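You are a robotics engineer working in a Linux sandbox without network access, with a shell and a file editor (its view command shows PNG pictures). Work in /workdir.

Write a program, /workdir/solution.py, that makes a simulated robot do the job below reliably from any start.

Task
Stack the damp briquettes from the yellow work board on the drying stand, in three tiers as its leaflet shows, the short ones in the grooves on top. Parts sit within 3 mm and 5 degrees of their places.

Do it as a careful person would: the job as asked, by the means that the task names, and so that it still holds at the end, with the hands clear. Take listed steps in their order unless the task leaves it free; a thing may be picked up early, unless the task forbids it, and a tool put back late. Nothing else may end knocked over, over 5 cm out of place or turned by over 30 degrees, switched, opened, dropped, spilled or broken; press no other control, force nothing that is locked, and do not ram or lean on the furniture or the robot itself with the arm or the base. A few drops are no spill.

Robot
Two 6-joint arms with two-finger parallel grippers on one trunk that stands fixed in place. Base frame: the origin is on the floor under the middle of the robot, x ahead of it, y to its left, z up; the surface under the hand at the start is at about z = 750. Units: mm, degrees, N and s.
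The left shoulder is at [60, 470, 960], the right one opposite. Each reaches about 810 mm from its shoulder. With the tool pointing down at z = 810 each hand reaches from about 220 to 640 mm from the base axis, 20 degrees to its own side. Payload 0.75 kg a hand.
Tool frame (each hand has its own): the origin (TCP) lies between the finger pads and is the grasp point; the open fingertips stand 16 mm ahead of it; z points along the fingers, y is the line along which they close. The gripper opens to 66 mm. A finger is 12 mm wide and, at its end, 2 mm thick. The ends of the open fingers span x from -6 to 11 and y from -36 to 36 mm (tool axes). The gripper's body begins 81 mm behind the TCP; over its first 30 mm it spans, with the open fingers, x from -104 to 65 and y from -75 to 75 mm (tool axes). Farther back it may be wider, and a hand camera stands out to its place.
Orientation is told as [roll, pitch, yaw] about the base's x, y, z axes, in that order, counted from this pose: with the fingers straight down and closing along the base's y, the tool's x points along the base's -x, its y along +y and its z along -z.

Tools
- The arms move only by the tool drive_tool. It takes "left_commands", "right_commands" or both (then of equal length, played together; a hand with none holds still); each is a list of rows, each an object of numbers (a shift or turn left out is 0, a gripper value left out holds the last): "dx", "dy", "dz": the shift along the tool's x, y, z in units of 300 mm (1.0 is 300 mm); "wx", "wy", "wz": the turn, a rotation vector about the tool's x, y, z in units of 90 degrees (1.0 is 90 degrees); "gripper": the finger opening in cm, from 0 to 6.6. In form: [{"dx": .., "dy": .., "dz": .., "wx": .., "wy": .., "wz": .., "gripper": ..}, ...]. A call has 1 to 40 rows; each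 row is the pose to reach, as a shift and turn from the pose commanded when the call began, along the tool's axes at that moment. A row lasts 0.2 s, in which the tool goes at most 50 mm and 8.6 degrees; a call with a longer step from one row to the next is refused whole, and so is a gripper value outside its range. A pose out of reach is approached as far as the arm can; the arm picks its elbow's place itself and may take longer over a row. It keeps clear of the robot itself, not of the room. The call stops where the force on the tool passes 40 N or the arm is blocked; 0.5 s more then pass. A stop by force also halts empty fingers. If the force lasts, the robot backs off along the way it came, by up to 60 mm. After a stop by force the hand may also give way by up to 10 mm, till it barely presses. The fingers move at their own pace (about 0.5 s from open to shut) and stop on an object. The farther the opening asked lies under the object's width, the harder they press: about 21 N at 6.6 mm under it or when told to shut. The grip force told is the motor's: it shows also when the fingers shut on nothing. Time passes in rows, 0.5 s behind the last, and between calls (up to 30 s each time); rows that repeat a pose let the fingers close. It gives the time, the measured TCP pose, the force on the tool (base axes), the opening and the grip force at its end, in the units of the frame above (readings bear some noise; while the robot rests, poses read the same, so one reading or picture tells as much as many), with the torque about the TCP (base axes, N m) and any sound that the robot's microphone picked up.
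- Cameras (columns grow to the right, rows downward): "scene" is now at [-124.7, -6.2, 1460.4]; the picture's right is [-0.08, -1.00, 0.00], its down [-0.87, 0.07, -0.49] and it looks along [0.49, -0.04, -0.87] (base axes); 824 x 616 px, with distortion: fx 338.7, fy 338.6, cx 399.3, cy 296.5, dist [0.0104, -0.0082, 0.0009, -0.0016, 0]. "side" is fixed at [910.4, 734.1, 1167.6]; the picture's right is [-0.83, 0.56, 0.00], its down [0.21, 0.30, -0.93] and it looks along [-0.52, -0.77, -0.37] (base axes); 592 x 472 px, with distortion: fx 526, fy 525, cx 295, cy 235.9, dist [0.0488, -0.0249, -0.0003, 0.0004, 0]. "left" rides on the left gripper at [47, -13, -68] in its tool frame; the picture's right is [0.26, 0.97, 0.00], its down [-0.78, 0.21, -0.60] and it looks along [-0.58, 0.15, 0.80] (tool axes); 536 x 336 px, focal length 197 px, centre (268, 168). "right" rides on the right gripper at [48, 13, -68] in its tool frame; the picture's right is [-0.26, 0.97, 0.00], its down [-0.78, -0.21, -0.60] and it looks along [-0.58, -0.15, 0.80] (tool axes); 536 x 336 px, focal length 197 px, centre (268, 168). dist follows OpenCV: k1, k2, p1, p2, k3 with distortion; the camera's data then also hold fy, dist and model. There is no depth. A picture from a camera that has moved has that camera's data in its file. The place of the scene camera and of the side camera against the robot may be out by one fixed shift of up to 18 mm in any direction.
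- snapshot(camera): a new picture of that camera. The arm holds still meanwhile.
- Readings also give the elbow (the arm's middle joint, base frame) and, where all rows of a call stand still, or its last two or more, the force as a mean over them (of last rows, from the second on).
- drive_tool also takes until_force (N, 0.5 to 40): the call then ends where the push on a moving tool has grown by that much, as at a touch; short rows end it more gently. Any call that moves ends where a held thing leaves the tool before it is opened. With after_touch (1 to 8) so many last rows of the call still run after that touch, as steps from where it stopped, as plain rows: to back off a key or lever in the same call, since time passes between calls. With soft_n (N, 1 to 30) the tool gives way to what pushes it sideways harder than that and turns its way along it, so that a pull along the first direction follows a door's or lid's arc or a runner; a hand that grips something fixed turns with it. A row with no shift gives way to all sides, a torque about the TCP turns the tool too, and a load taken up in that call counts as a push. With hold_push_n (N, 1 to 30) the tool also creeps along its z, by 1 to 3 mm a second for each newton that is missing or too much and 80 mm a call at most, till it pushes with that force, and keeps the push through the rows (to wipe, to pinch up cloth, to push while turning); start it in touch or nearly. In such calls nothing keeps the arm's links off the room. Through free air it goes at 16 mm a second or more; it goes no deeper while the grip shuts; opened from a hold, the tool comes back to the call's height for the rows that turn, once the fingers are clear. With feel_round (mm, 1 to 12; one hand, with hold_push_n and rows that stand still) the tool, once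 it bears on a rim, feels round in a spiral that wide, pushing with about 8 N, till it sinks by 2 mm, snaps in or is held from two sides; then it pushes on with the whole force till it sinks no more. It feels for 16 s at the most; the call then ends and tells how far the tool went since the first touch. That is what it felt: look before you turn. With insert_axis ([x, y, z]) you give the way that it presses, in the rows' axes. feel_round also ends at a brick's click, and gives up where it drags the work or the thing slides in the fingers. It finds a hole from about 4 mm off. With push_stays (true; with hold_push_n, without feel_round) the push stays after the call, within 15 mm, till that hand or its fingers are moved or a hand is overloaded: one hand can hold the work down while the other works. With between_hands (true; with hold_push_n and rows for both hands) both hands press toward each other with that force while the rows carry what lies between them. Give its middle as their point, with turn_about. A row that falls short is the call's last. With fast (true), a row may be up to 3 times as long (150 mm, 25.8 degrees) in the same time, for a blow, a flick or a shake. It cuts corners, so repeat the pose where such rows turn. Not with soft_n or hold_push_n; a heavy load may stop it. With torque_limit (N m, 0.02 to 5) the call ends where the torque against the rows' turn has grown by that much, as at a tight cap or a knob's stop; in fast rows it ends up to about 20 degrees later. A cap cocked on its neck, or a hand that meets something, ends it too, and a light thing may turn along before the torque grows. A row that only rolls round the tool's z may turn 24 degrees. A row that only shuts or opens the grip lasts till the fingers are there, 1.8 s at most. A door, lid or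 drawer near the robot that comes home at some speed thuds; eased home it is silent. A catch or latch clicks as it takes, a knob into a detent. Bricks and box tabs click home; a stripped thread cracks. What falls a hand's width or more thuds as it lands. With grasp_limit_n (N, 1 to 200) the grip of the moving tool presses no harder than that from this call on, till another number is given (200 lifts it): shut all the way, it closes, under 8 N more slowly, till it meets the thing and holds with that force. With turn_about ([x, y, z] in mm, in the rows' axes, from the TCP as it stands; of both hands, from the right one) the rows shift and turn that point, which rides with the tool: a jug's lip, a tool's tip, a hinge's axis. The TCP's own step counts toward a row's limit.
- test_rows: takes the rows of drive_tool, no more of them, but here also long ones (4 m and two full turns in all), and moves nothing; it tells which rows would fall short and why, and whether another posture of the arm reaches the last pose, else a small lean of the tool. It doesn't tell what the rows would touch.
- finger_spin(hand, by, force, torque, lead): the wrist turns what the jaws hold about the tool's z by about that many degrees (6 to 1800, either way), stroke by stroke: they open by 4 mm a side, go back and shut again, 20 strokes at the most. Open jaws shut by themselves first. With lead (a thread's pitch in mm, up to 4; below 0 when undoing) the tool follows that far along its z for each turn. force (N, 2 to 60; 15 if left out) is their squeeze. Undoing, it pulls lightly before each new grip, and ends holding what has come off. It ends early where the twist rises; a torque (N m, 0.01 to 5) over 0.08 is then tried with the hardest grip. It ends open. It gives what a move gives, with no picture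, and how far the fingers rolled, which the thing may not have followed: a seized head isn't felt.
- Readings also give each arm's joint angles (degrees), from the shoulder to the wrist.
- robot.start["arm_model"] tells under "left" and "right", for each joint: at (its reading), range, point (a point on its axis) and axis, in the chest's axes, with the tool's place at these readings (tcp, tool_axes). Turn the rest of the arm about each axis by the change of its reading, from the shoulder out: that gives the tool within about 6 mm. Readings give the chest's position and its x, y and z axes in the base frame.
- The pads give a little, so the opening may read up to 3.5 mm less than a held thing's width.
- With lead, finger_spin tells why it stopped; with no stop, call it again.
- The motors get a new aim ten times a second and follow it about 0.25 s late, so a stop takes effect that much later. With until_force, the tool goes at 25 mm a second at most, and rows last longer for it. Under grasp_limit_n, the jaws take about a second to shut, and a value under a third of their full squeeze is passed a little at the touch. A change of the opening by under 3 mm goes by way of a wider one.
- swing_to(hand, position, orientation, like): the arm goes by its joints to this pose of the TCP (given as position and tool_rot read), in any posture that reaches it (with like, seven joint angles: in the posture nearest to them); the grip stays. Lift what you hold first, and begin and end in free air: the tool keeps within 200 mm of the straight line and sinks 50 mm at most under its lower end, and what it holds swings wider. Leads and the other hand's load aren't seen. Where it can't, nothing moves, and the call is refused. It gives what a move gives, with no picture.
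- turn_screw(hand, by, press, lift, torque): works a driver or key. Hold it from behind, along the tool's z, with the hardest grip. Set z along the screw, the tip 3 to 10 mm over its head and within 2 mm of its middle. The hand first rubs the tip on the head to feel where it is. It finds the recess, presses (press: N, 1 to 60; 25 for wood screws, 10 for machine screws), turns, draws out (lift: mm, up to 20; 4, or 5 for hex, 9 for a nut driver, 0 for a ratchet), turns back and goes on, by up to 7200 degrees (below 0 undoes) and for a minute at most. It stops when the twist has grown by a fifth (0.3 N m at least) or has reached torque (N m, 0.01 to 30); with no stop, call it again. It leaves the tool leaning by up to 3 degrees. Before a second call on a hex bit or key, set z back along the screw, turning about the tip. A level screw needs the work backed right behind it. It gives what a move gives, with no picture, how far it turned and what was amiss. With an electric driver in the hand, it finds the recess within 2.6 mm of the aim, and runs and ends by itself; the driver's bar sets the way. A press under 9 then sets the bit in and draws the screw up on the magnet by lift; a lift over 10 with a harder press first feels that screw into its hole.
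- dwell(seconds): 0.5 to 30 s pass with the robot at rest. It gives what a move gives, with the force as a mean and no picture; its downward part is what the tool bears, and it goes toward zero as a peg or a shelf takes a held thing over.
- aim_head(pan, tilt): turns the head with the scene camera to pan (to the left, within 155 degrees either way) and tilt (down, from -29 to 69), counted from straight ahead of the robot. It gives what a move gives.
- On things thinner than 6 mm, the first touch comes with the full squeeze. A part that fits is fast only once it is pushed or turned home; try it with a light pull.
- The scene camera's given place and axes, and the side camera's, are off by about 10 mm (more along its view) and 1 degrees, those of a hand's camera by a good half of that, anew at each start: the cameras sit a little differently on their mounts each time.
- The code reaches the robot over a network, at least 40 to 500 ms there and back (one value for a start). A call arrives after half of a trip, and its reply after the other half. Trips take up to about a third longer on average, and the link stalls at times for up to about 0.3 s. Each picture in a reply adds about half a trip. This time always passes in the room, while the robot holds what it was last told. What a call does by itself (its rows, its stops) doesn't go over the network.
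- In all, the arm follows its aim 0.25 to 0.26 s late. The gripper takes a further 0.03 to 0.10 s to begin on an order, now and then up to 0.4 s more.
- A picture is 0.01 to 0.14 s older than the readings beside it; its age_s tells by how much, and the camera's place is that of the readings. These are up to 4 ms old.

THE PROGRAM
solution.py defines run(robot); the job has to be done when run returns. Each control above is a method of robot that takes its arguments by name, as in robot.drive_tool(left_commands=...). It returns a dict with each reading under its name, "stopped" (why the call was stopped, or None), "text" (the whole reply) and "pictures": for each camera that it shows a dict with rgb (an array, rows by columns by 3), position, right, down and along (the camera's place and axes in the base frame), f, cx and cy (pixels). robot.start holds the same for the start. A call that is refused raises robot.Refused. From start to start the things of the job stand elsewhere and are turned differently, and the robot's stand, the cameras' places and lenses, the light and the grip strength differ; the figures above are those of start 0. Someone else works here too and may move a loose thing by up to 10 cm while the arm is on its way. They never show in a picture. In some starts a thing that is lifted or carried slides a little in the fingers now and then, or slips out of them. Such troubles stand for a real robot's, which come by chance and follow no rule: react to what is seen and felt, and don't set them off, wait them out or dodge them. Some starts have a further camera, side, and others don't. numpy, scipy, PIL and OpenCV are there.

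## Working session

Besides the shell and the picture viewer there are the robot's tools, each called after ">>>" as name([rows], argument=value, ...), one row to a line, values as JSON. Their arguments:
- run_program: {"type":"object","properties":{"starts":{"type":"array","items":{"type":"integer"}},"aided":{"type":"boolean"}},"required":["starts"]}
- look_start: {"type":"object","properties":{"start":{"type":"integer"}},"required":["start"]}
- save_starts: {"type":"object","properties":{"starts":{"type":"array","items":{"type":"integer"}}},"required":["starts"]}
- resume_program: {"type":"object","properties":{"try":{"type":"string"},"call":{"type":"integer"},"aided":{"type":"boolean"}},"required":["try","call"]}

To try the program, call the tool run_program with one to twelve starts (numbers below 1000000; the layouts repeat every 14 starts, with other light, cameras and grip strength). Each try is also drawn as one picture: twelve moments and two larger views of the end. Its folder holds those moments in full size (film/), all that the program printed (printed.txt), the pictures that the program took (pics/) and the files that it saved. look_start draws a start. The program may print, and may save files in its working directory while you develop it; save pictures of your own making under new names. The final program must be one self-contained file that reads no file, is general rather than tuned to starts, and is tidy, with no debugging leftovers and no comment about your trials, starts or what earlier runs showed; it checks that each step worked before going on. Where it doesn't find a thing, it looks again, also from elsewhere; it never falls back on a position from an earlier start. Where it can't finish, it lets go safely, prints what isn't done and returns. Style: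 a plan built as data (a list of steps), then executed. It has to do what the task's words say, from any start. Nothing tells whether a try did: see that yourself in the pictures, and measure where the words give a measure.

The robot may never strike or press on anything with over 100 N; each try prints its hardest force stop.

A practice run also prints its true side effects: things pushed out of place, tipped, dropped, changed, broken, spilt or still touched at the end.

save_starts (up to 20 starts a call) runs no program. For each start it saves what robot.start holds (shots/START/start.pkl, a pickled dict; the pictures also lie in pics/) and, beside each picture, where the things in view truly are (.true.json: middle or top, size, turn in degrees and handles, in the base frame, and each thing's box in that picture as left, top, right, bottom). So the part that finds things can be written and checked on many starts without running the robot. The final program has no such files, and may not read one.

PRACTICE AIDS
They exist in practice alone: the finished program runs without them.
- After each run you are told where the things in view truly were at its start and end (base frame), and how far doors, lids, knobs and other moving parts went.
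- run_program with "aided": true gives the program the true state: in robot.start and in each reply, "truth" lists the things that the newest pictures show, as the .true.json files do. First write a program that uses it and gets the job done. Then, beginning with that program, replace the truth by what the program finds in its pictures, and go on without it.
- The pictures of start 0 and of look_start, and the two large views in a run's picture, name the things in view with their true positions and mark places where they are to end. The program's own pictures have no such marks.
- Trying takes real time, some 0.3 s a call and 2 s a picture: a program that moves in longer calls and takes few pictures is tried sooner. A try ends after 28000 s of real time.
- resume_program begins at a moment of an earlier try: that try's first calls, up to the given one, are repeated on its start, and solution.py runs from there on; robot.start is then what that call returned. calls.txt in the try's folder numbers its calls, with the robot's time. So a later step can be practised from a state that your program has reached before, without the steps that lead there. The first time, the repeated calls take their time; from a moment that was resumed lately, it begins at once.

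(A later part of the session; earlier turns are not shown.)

```bash
cd /workdir && wc -l src/* && cat src/a_geom.py src/b_shapes.py
```

```text
  179 src/a_geom.py
   50 src/b_shapes.py
   82 src/c2_search.py
  241 src/c_view.py
  227 src/d_arm.py
  203 src/e_world.py
  219 src/f_plan.py
  342 src/g_job.py
 1543 total
import itertools
from collections import namedtuple

import cv2
import numpy as np
from scipy.spatial.transform import Rotation


class Trouble(Exception):
    """Something did not work out."""


# ---------------------------------------------------------------- poses (4 x 4, or arrays of them; mm and degrees)

X, Y, Z = np.eye(3)
DOWN = np.diag([-1.0, 1.0, -1.0])     # the tool's axes with the fingers straight down


def pose(position=(0, 0, 0), axes=np.eye(3)):
    position = np.asarray(position, float)
    T = np.zeros(np.broadcast_shapes(position.shape[:-1], axes.shape[:-2]) + (4, 4))
    T[..., :3, :3], T[..., :3, 3], T[..., 3, 3] = axes, position, 1
    return T


def turn(axis, degrees):
    vector = np.asarray(axis, float) * np.asarray(degrees, float)[..., None]
    return Rotation.from_rotvec(vector.reshape(-1, 3), degrees=True).as_matrix().reshape(*vector.shape, 3)


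def turned(axis, degrees):
    return pose(axes=turn(axis, degrees))


def turn_of(axes):
    """The rotation vector of a rotation matrix, in degrees."""
    return Rotation.from_matrix(axes.reshape(-1, 3, 3)).as_rotvec(degrees=True).reshape(axes.shape[:-1])


def inverse(T):
    return np.linalg.inv(T)


def apply(T, points):
    shift = T[:3, 3] if T.ndim == 2 else T[..., None, :3, 3]
    return np.asarray(points, float) @ np.swapaxes(T[..., :3, :3], -1, -2) + shift


def shifted(T, by):
    return pose(T[..., :3, 3] + by, T[..., :3, :3])


def step_pose(step):
    """The pose of a step: a shift in mm and a rotation vector in degrees."""
    return pose(step[..., :3], turn(step[..., 3:], 1))


def step_of(T):
    return np.concatenate([T[..., :3, 3], turn_of(T[..., :3, :3])], -1)


def step_between(A, B):
    """The step from pose A to pose B, along the world's axes."""
    return step_of(pose(B[..., :3, 3] - A[..., :3, 3], B[..., :3, :3] @ np.swapaxes(A[..., :3, :3], -1, -2)))


def unit(v):
    return v / (np.linalg.norm(v, axis=-1, keepdims=True) + 1e-12)


def size(v):
    return float(np.linalg.norm(v))


def heading(T):
    """The direction of a pose's x axis seen from above, in degrees."""
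    return float(np.degrees(np.arctan2(T[1, 0], T[0, 0])))


def levelled(T):
    """The pose rolled about its x axis till its y axis is level."""
    across = unit(np.cross(Z, T[:3, 0]))
    return pose(T[:3, 3], np.c_[T[:3, 0], across, np.cross(T[:3, 0], across)])


# ---------------------------------------------------------------- shapes

NOTHING, WOOD, PEG, BLUE, COAL, YELLOW, ORANGE, FINGER, WHITE = range(9)


class Solid:
    """A convex piece, lofted through rings of corners, with points along its edges."""

    def __init__(self, rings, material, smooth=False, spacing=2.5):
        rings = np.asarray(rings, float)
        levels, n = rings.shape[:2]
        self.material, self.corners = material, rings.reshape(-1, 3)
        middle = self.corners.mean(0)

        def plane(face):
            centre = face.mean(0)
            normal = unit(np.cross(face - centre, np.roll(face, -1, 0) - centre).sum(0))
            normal *= np.sign(normal @ (centre - middle))
            return np.r_[normal, normal @ centre]

        caps = [plane(rings[0]), plane(rings[-1])]
        sides = [[plane(np.array([rings[k, i - 1], rings[k, i], rings[k + 1, i], rings[k + 1, i - 1]]))
                  for i in range(n)] for k in range(levels - 1)]
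        self.planes = np.array(caps + sum(sides, []))
        bands = [[caps[0]] * n] + sides + [[caps[1]] * n]
        edges = [(rings[k, i - 1], rings[k, i], bands[k][i], bands[k + 1][i])
                 for k in range(levels) for i in range(n)]
        edges += [(rings[k, i], rings[k + 1, i], sides[k][i], sides[k][(i + 1) % n])
                  for k in range(levels - 1) for i in range(n)]
        rows = []
        for a, b, left, right in edges:
            count = max(1, int(size(b - a) / spacing + 0.37))
            rows += [np.r_[a + (b - a) * (j + 0.5) / count, unit(b - a), left[:3], right[:3], smooth]
                     for j in range(count)]
        self.edges = np.array(rows)

    def hit(self, origin, rays):
        """How far along each ray the piece begins (inf for a miss), and on which face."""
        toward = rays @ self.planes[:, :3].T
        reach = (self.planes[:, 3] - self.planes[:, :3] @ origin) / np.where(toward == 0, 1e-12, toward)
        entries = np.where(toward < 0, reach, -np.inf)
        face, enter = entries.argmax(1), entries.max(1)
        leave = np.where(toward >= 0, reach, np.inf).min(1)
        return np.where((enter < leave) & (enter > 0), enter, np.inf), face

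    def distance(self, points):
        """A lower bound of each point's distance from the piece, below zero inside it."""
        return (points @ self.planes[:, :3].T - self.planes[:, 3]).max(1)


def box(low, high, material, spacing=2.5):
    (a, b, c), (d, e, f) = low, high
    return Solid([[(a, b, z), (d, b, z), (d, e, z), (a, e, z)] for z in (c, f)], material, spacing=spacing)


def lathe(profile, material, place, n):
    """A round piece about the z axis of place, from (height, radius) pairs."""
    angles = (np.arange(n) + 0.5) * 2 * np.pi / n
    rings = [apply(place, np.c_[r * np.cos(angles), r * np.sin(angles), np.full(n, z)]) for z, r in profile]
    return Solid(rings, material, smooth=True)


class Shape:
    def __init__(self, name, solids):
        self.name, self.solids = name, solids
        self.edges = np.vstack([s.edges for s in solids])
        self.corners = np.vstack([s.corners for s in solids])
        self.hull = box(self.corners.min(0) - 0.1, self.corners.max(0) + 0.1, NOTHING, spacing=1e4)
        self.probes = self.edges[::1 + len(self.edges) // 150, :3]


class Body:
    """A shape at a pose. Slack is how far a fit may move it: mm along its own axes, degrees about its pivot."""

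    def __init__(self, shape, T, place=None):
        self.shape, self.pose, self.slack, self.pivot = shape, T, None, pose()
        self.support, self.seen = 0.0, 0
        self.place = place     # for a stacked part, its place on the stand
        self.twins = []        # other poses in which it would look much the same from afar

    @property
    def at(self):
        return self.pose[:3, 3]


def gaps(points, bodies, radii=0.0, enough=40.0):
    """How far each ball is from the nearest of these bodies, up to enough."""
    nearest, radii = np.full(len(points), enough), np.broadcast_to(radii, len(points))
    for body in bodies:
        local = (points - body.at) @ body.pose[:3, :3]
        near = np.flatnonzero(body.shape.hull.distance(local) - radii < nearest)
        for solid in body.shape.solids if len(near) else ():
            nearest[near] = np.minimum(nearest[near], solid.distance(local[near]) - radii[near])
    return nearest


# ---------------------------------------------------------------- the things of the job (mm)
# A part's x axis runs along its length. A briquette's origin is its middle, a rail's is level with its feet.

TABLE_TOP, BOARD_TOP = 750.0, 759.0     # these two heights define the program's world frame
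BOARD_HALF = np.array([174.5, 329.5])
RADIUS, NOTCH_PITCH, RAIL_GAP, FIRST_TIER, TIER, PEG_AT = 17.5, 54.0, 56.0, 28.0, 56.0, 121.0


def rail_solids(y, foot, under, top):
    """Two legs with pegs, and between them a beam with teeth."""
    solids = [box((-108, y - 7, under), (108, y + 7, top), WOOD)]
    teeth = [((x - 18.8, 0), (x + 18.8, 0), (x, 13.8)) for x in (-NOTCH_PITCH, 0, NOTCH_PITCH)]
    for end in (-1, 1):
        x = end * PEG_AT
        solids += [box((x - 13, y - 13, foot), (x + 13, y + 13, top), WOOD),
                   lathe([(0, 5.3), (11.6, 5.3), (14.9, 3.1)], PEG, pose((x, y, top)), 12)]
        teeth.append(((end * 89, 0), (end * 104.4, 0), (end * 104.4, 10.9)))
    return solids + [Solid([[(x, y + face, top + z) for x, z in tooth] for face in (-7, 7)], WOOD) for tooth in teeth]


def briquette(name, half):
    profile = [(-half, 15), (4.9 - half, 18), (half - 4.9, 18), (half, 15)]
    return Shape(name, [lathe(profile, COAL, turned(Y, 90), 20)])


def finger(side):
    """A finger in the tool's axes, with its pad at y = 0. Only its first piece is exact."""
    def ring(z, back, front, inner, outer):
        return [(front, side * inner, z), (back, side * inner, z), (back, side * outer, z), (front, side * outer, z)]

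    tip, waist = ring(16, -1.1, 8.7, -0.1, 1.4), ring(-14, -12.2, 14.8, 3, 14.3)
    knee, root = ring(-38, -23, 22, 6, 30), ring(-81, -42, 22, 11, 62)
    return Shape("finger", [Solid([tip, waist], FINGER, spacing=1), Solid([waist, knee], FINGER, spacing=1e3),
                            Solid([knee, root], FINGER, spacing=1e3)])


LONG, SHORT = briquette("long briquette", 41), briquette("short briquette", 25.5)
RAIL = Shape("rail", rail_solids(0, 0, 45, TIER))
STAND = Shape("stand", [box((-139, -57, 0), (139, 57, 17), BLUE)]
              + rail_solids(-RAIL_GAP / 2, 17, 17, FIRST_TIER) + rail_solids(RAIL_GAP / 2, 17, 17, FIRST_TIER))
BOARD = Shape("board", [box((*-BOARD_HALF, TABLE_TOP - BOARD_TOP), (*BOARD_HALF, 0), YELLOW, spacing=5)])
TABLE = Shape("table", [box((-500, -900, -300), (500, 900, 0), ORANGE, spacing=1e4)])
LEAFLET = Shape("leaflet", [box((0, -214, 0), (191, 214, 4), NOTHING, spacing=1e4),
                            Solid([[(0, y, 0), (25, y, 0), (158, y, 268), (151, y, 268)] for y in (-214, 214)],
                                  NOTHING, spacing=1e4)])
BIN = Shape("bin", [box((-220, -160, 0), (240, 160, 100), NOTHING, spacing=1e4)])
PLATFORM = Shape("robot's platform", [box((-400, -700, 700), (170, 700, 850), NOTHING, spacing=1e4)])
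FINGERS = {side: finger(side) for side in (-1, 1)}
```

```bash
cd /workdir && cat src/c_view.py src/c2_search.py
```

```text
# ---------------------------------------------------------------- pictures, and fitting shapes to them

TINT = np.array([(0, 0), (0.05, 0.13), (0.19, 0.12), (-0.11, -0.20), (-0.02, -0.01),    # each material's
                 (0.07, 0.28), (0.40, 0.11), (0.02, 0.0)])                              # (r - g, g - b) / brightness


def tint_of(rgb):
    total = rgb.sum(-1, keepdims=True) + 25
    return (rgb[..., :2] - rgb[..., 1:]) / total


class View:
    """A picture without distortion, and the pose of its camera (x right, y down, z ahead)."""

    def __init__(self, picture):
        rgb = np.asarray(picture["rgb"], np.float32)
        self.f = np.array([picture["f"], picture.get("fy", picture["f"])], float)
        self.centre = np.array([picture["cx"], picture["cy"]], float) - 0.5
        if picture.get("dist") is not None:
            K = np.array([[self.f[0], 0, self.centre[0]], [0, self.f[1], self.centre[1]], [0, 0, 1]])
            rgb = cv2.undistort(rgb, K, np.asarray(picture["dist"], float))
        self.rgb = cv2.GaussianBlur(rgb, (0, 0), 0.7)
        self.limits = np.array(rgb.shape[1::-1]) - 1
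        axes = Rotation.from_matrix(np.array([picture[k] for k in ("right", "down", "along")]).T)
        self.pose = pose(picture["position"], axes.as_matrix())

    def project(self, points):
        local = apply(inverse(self.pose), points)
        return local[..., :2] / np.maximum(local[..., 2:], 1.0) * self.f + self.centre

    def rays(self, pixels):
        flat = (np.asarray(pixels, float) - self.centre) / self.f
        return unit(np.c_[flat, np.ones(len(flat))]) @ self.pose[:3, :3].T

    def shows(self, pixels, border=0):
        return ((pixels >= border) & (pixels <= self.limits - border)).all(-1)

    def sample(self, image, pixels):
        pixels = pixels.astype(np.float32)
        return cv2.remap(image, pixels[..., 0], pixels[..., 1], cv2.INTER_LINEAR, borderMode=cv2.BORDER_REPLICATE)

    def onto(self, pixels, height):
        """The points at that height which show at these pixels."""
        rays = self.rays(pixels)
        return self.pose[:3, 3] + rays * (height - self.pose[2, 3]) / rays[:, 2:]

    def likeness(self, material):
        """For each pixel, from -1 to 1: does it show this material? WHITE and COAL differ in brightness."""
        tint, light = tint_of(self.rgb), self.rgb.max(-1) / np.percentile(self.rgb.max(-1), 90)
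        rivals = {BLUE, YELLOW, ORANGE} if material == COAL else {BLUE, YELLOW, ORANGE, WOOD, COAL}
        own = COAL if material == WHITE else material
        gaps = [np.linalg.norm(tint - TINT[m], axis=-1) for m in [own] + list(rivals - {own})]
        like = np.clip((np.min(gaps[1:], axis=0) - gaps[0]) / 0.04 + (material == COAL) * 0.8, -1, 1)
        if own == COAL:
            like = np.minimum(like, np.clip((light - 0.5) * (12 if material == WHITE else -12), -1, 1))
        return like.astype(np.float32)

    def outline(self, shape, place, border=4):
        """The patch of pixels that a shape would cover, and the column and row where the patch begins."""
        pieces = [np.clip(self.project(apply(place, s.corners)), -600, 1400) for s in shape.solids]
        low = np.floor(np.vstack(pieces).min(0)).astype(int) - border
        patch = np.zeros(np.ceil(np.vstack(pieces).max(0) - low).astype(int)[::-1] + border + 1, np.uint8)
        for corners in pieces:
            cv2.fillConvexPoly(patch, cv2.convexHull(np.round((corners - low) * 8).astype(np.int32)), 1, shift=3)
        return cv2.erode(patch, np.ones((2, 2), np.uint8)), low

    def cast(self, bodies, pixels):
        """What the bodies would show at these pixels: distance, material, face normal, body number."""
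        rays, n = self.rays(pixels), len(pixels)
        distance, material = np.full(n, np.inf), np.zeros(n, int)
        normal, owner = np.zeros((n, 3)), np.full(n, -1)
        for number, body in enumerate(bodies):
            axes = body.pose[:3, :3]
            origin, local = (self.pose[:3, 3] - body.at) @ axes, rays @ axes
            hull = body.shape.hull
            near = np.arange(n)
            if hull.distance(origin[None])[0] > 0:
                near = np.flatnonzero(hull.hit(origin, local)[0] < distance)
            for solid in body.shape.solids if len(near) else ():
                reach, face = solid.hit(origin, local[near])
                first = reach < distance[near]
                i = near[first]
                distance[i], material[i], owner[i] = reach[first], solid.material, number
                normal[i] = solid.planes[face[first], :3] @ axes.T
        return distance, material, normal, owner


Edges = namedtuple("Edges", "body row point pixel across sides")


def visible_edges(view, bodies, wanted, pitch=4):
    """Points on those edges of the wanted bodies that should show in the picture."""
    eye, found = view.pose[:3, 3], []
    for number, body in enumerate(bodies):
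        if body not in wanted:
            continue
        edges = body.shape.edges
        sight = apply(inverse(body.pose), eye) - edges[:, :3]
        left, right = (sight * edges[:, 6:9]).sum(1) > 0, (sight * edges[:, 9:12]).sum(1) > 0
        rows = np.flatnonzero(np.where(edges[:, 12] > 0, left != right, left | right))
        points = apply(body.pose, edges[rows, :3])
        pixels = view.project(points)
        along = view.project(points + 0.5 * edges[rows, 3:6] @ body.pose[:3, :3].T) - pixels
        across = unit(along)[:, ::-1] * (1, -1)
        good = view.shows(pixels, 3) & ((points - eye) @ view.pose[:3, 2] > 15)
        slant = np.round(np.arctan2(along[:, 1], along[:, 0]) % np.pi / 0.8)
        cells = np.round(pixels / pitch) @ (8.0, 8000.0) + slant
        keep = np.flatnonzero(good)[np.unique(cells[good], return_index=True)[1]]
        found.append((np.full(len(keep), number), rows[keep], points[keep], pixels[keep], across[keep]))
    number, rows, points, pixels, across = (np.concatenate(column) for column in zip(*found))
    probes = pixels[:, None] + across[:, None] * np.array([-2.5, -0.6, 0.6, 2.5])[:, None]
    distance, material, normal, owner = (a.reshape(len(pixels), 4, *a.shape[1:])
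                                         for a in view.cast(bodies, probes.reshape(-1, 2)))
    own_distance = np.linalg.norm(points - eye, axis=1)[:, None]
    hidden = (distance < own_distance - 8 - own_distance / 50)[:, 1:3]
    own = ((owner == number[:, None])[:, 1:3] & ~hidden).any(1) & ~hidden.any(1)
    plain = (material[:, 0] == material[:, 1]) & (material[:, 2] == material[:, 3])
    sides = material[:, 1:3]
    crease = (sides == WOOD).all(1) & ((normal[:, 1] * normal[:, 2]).sum(1) < 0.9)
    of_finger = np.array([b.shape.solids[0].material == FINGER for b in bodies])[number]
    usable = np.where(of_finger, (sides == FINGER).any(1), ~np.isin(sides, (NOTHING, FINGER)).any(1))
    keep = own & plain & usable & ((sides[:, 0] != sides[:, 1]) | crease)
    return Edges(number[keep], rows[keep], points[keep], pixels[keep], across[keep], sides[keep])


def edge_evidence(view, edges, span):
    """Across each edge point: how much each pixel looks like that edge, and where the edge then lies."""
    offsets = np.arange(-span - 3, span + 4)
    pixels = edges.pixel[:, None] + edges.across[:, None] * offsets[:, None]
    rgb = view.sample(view.rgb, pixels)
    tint, light = tint_of(rgb), np.log(rgb.sum(-1) + 30)

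    def rise(a):
        return (a[:, 4:-2] + a[:, 5:-1] - a[:, 2:-4] - a[:, 1:-5]) / 2

    before, after = edges.sides.T
    expected = TINT[after] - TINT[before]
    strength = (rise(tint) * expected[:, None]).sum(-1) / ((expected ** 2).sum(1)[:, None] + 1e-9)
    middle = (tint[:, 5:-1] + tint[:, 1:-5] - (TINT[after] + TINT[before])[:, None]) / 2
    strength *= np.exp(-(middle ** 2).sum(-1) / (2 * 0.11 ** 2))
    wood, finger = (edges.sides == WOOD).any(1), (edges.sides == FINGER).any(1)
    any_change = np.minimum(np.hypot(rise(light) * 1.5, np.linalg.norm(rise(tint), axis=-1) * 3), 0.35)
    strength[wood] = np.maximum(strength, any_change)[wood]
    if finger.any():
        first = (before == FINGER)[:, None]
        inner = np.where(first, rgb[:, :-6].max(-1), rgb[:, 6:].max(-1))
        strength[finger] = (rise(light) * np.where(first, 0.9, -0.9) * np.clip((100 - inner) / 40, 0, 1))[finger]
    strength = np.tanh(np.maximum(strength, 0) * 1.5) * view.shows(pixels, 1)[:, 3:-3]

    contrast = rgb[:, 6:] - rgb[:, :-6]
    slopes = np.stack([((rgb[:, k + 1:rgb.shape[1] - 5 + k] - rgb[:, k:rgb.shape[1] - 6 + k]) * contrast).sum(-1)
                       for k in range(6)], -1)
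    slopes = np.maximum(slopes, 0) ** 2 + 1e-6
    exact = offsets[3:-3] + slopes @ (np.arange(6) - 2.5) / slopes.sum(-1)
    return strength, exact


def pixel_rates(view, edges, frame):
    """How far each edge point moves across itself for each mm and degree of a step in that frame."""
    local = apply(inverse(view.pose), edges.point)
    lateral = edges.across * view.f / local[:, 2:]
    pull = np.c_[lateral, -(lateral * local[:, :2]).sum(1) / local[:, 2]] @ view.pose[:3, :3].T @ frame[:3, :3]
    return np.c_[pull, np.radians(np.cross(apply(inverse(frame), edges.point), pull))]


def best_guess(strength, rates, span, tries=1500):
    """The step (in standard deviations), of many drawn at random, that lays the most edge points on edges."""
    rng, lines = np.random.default_rng(0), np.arange(len(rates))[:, None]
    mean = np.zeros(6)
    for shrink, blur in ((1.0, max(3.0, span / 7)), (0.4, max(2.0, span / 14)), (0.15, 1.2)):
        wide = cv2.GaussianBlur(strength.astype(np.float32), (0, 1), blur)
        steps = mean + shrink * rng.standard_normal((tries, 6))
        steps[0] = mean
        index = np.round(rates @ steps.T).astype(int) + span
        score = (wide[lines, np.clip(index, 0, 2 * span)] * (np.abs(index - span) <= span)).mean(0)
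        mean = steps[np.argmax(score * np.exp(-0.01 * (steps ** 2).sum(1)))]
    return mean


def fit(view, bodies, wanted, doubt=None, pivot=None, riders=(), spans=(14, 6, 4)):
    """Move the camera and the wanted bodies that have slack till their edges match the picture.

    The camera steps in the frame pivot, as far as the covariance doubt allows, and the riders go with it.
    Each wanted body is told the share of its edge points that found an edge.
    Returns the camera's step and its covariance."""
    movers = [b for b in wanted if b.slack is not None]
    roots = [np.zeros((6, 6)) if doubt is None else np.linalg.cholesky(doubt + 1e-8 * np.eye(6))]
    roots += [np.diag(b.slack) for b in movers]
    total, normal = np.zeros(6 * len(roots)), np.eye(6 * len(roots))
    pivot = view.pose if pivot is None else pivot
    for body in wanted:
        body.support, body.seen = 0.0, 0
    for span in spans:
        edges = visible_edges(view, bodies, wanted)
        if len(edges.body) < 6:
            break
        strength, exact = edge_evidence(view, edges, span)
        rides = np.isin(edges.body, [bodies.index(b) for b in riders])
        rates = [-pixel_rates(view, edges, pivot) * ~rides[:, None]]
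        rates += [pixel_rates(view, edges, b.pose @ b.pivot) * (edges.body == bodies.index(b))[:, None] for b in movers]
        rates, step = np.hstack([r @ root for r, root in zip(rates, roots)]), np.zeros(len(total))
        for block in range(0, len(total), 6) if span > 8 else ():
            part = slice(block, block + 6)
            rows = np.flatnonzero(np.abs(rates[:, part]).sum(1) > 0.3)
            if len(rows) > 5:
                moved = np.round(rates[rows] @ step).astype(int)[:, None] + np.arange(2 * span + 1)
                seen = np.take_along_axis(strength[rows], np.clip(moved, 0, 2 * span), 1)
                step[part] = best_guess(seen, rates[rows, part], span)
        offsets, lines = np.arange(-span, span + 1), np.arange(len(rates))
        for width in (3.5, 2.5, 2.0, 1.5) if span > 4 else (2.0, 1.5, 1.2):
            predicted = rates @ step
            pick = (strength ** 2 * np.exp(-(offsets - predicted[:, None]) ** 2 / (8 * width ** 2))).argmax(1)
            wish, trust = exact[lines, pick], strength[lines, pick]
            weight = trust ** 2 / (1 + ((wish - predicted) / width) ** 2) ** 2 / 4
            normal = rates.T @ (rates * weight[:, None]) + np.eye(len(total))
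            step = np.linalg.solve(normal, rates.T @ (weight * wish) - total)
        total += step
        carried = pivot @ step_pose(roots[0] @ step[:6]) @ inverse(pivot)
        view.pose, pivot = carried @ view.pose, carried @ pivot
        for body in riders:
            body.pose = carried @ body.pose
        for k, body in enumerate(movers, 1):
            body.pose = body.pose @ body.pivot @ step_pose(roots[k] @ step[6 * k:6 * k + 6]) @ inverse(body.pivot)
        matched = (trust > 0.3) & (np.abs(wish - rates @ step) < 2)
        for body in wanted:
            votes = (edges.body == bodies.index(body)) * np.where(edges.sides[:, 0] == edges.sides[:, 1], 0.4, 1)
            body.seen = float(votes.sum())
            body.support = float(votes @ matched / body.seen) if body.seen else 0.0
    return roots[0] @ total[:6], roots[0] @ inverse(normal)[:6, :6] @ roots[0].T


def choose(view, bodies, part, rivals, spans=(10, 5, 4), lead=0.0):
    """Let a fitted part take the shape and pose of a rival, if the picture bears that out better by this lead."""
    def score(body):
        return (2 * body.support - 1) * body.seen

    for rival in rivals:
        fit(view, [b for b in bodies if b is not part] + [rival], [rival], spans=spans)
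    best = max(rivals, key=score)
    if score(best) > score(part) + lead:
        part.shape, part.pose, part.support, part.seen = best.shape, best.pose, best.support, best.seen


# ---------------------------------------------------------------- searching a picture for shapes

Find = namedtuple("Find", "score fill crowd shape pose")


def window(image, low, shape):
    """A part of an image, filled up with zeros where it sticks out."""
    move = np.float32([[1, 0, -low[0]], [0, 1, -low[1]]])
    return cv2.warpAffine(image, move, (int(shape[1]), int(shape[0])), flags=cv2.INTER_NEAREST)


def blank(view, image, body, grow=1):
    """Count the pixels of a body as unknown."""
    patch, low = view.outline(body.shape, body.pose)
    image[window(cv2.dilate(patch, None, iterations=grow), -low, image.shape) > 0] = 0


class Template:
    """The outline of a shape at a pose, to be slid over the picture by up to reach mm."""

    def __init__(self, view, shape, place, reach):
        self.view, self.shape, self.pose = view, shape, place
        self.middle = apply(place, shape.corners.mean(0))
        steps = view.project(self.middle + np.array([0 * X, X, Y]))
        steps = steps[1:] - steps[0]
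        self.slide = np.ceil(reach * np.abs(steps).max(0)).astype(int).clip(1, 150)
        self.pixel_area = (size(self.middle - view.pose[:3, 3]) / view.f[0]) ** 2
        inside, self.low = view.outline(shape, place)
        self.inside = inside.astype(np.float32)
        self.rim = cv2.dilate(self.inside, None, iterations=2) - self.inside

    def best(self, image):
        height, width = self.inside.shape
        area = window(image, self.low - self.slide, (height, width) + 2 * self.slide[::-1])
        _, score, _, (column, row) = cv2.minMaxLoc(cv2.matchTemplate(area, self.inside - self.rim, cv2.TM_CCORR))
        under = area[row:row + height, column:column + width]
        fill, crowd = ((under * part).sum() / (part.sum() + 1) for part in (self.inside, self.rim))
        pixel = self.view.project(self.middle) + (column, row) - self.slide
        moved = self.view.onto(pixel[None], self.middle[2])[0] - self.middle
        return Find(score * self.pixel_area, fill, crowd, self.shape, shifted(self.pose, moved))


def search(view, image, guesses, reach, least_fill):
    """Explain what the image marks by shapes near the guesses (shape, pose), the best match first."""
    templates = [Template(view, shape, place, reach) for shape, place in guesses]
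    found, before = [], -1
    while templates and len(found) > before:
        before, scores = len(found), np.array([t.best(image).score for t in templates])
        while scores.max() > 0:
            k = scores.argmax()
            find = templates[k].best(image)
            if find.score < scores[k] - 1e-3:
                scores[k] = find.score
            elif find.fill < least_fill or find.crowd > 0:
                scores[k] = 0
            else:
                found.append(Template(view, find.shape, find.pose, 8).best(image))
                blank(view, image, found[-1])
    return found


def blob_middles(view, image, height):
    """The middles of the patches that the image marks, at that height, the largest first."""
    marked = cv2.morphologyEx((image > 0).astype(np.uint8), cv2.MORPH_CLOSE, np.ones((9, 9), np.uint8))
    _, _, stats, middles = cv2.connectedComponentsWithStats(cv2.erode(marked, None))
    order = 1 + np.argsort(-stats[1:, cv2.CC_STAT_AREA])
    return view.onto(middles[order], height)


def find_one(view, image, shape, height, headings, near, within):
    """The best match of a large flat-standing shape to one of the largest marked patches near a point."""
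    finds, lift = [], shape.corners.mean(0)
    for middle in [m for m in blob_middles(view, image, height + lift[2]) if size(m[:2] - near[:2]) < within][:3]:
        places = [pose(middle - turn(Z, a) @ lift, turn(Z, a)) for a in headings]
        find = max((Template(view, shape, p, 60).best(image) for p in places), key=lambda f: f.score)
        for spread in (6, 2):
            places = [find.pose @ turned(Z, a) for a in np.linspace(-spread, spread, 5)]
            find = max((Template(view, shape, p, 20).best(image) for p in places), key=lambda f: f.score)
        finds.append(find)
    return max(finds, key=lambda f: f.score, default=None)
```

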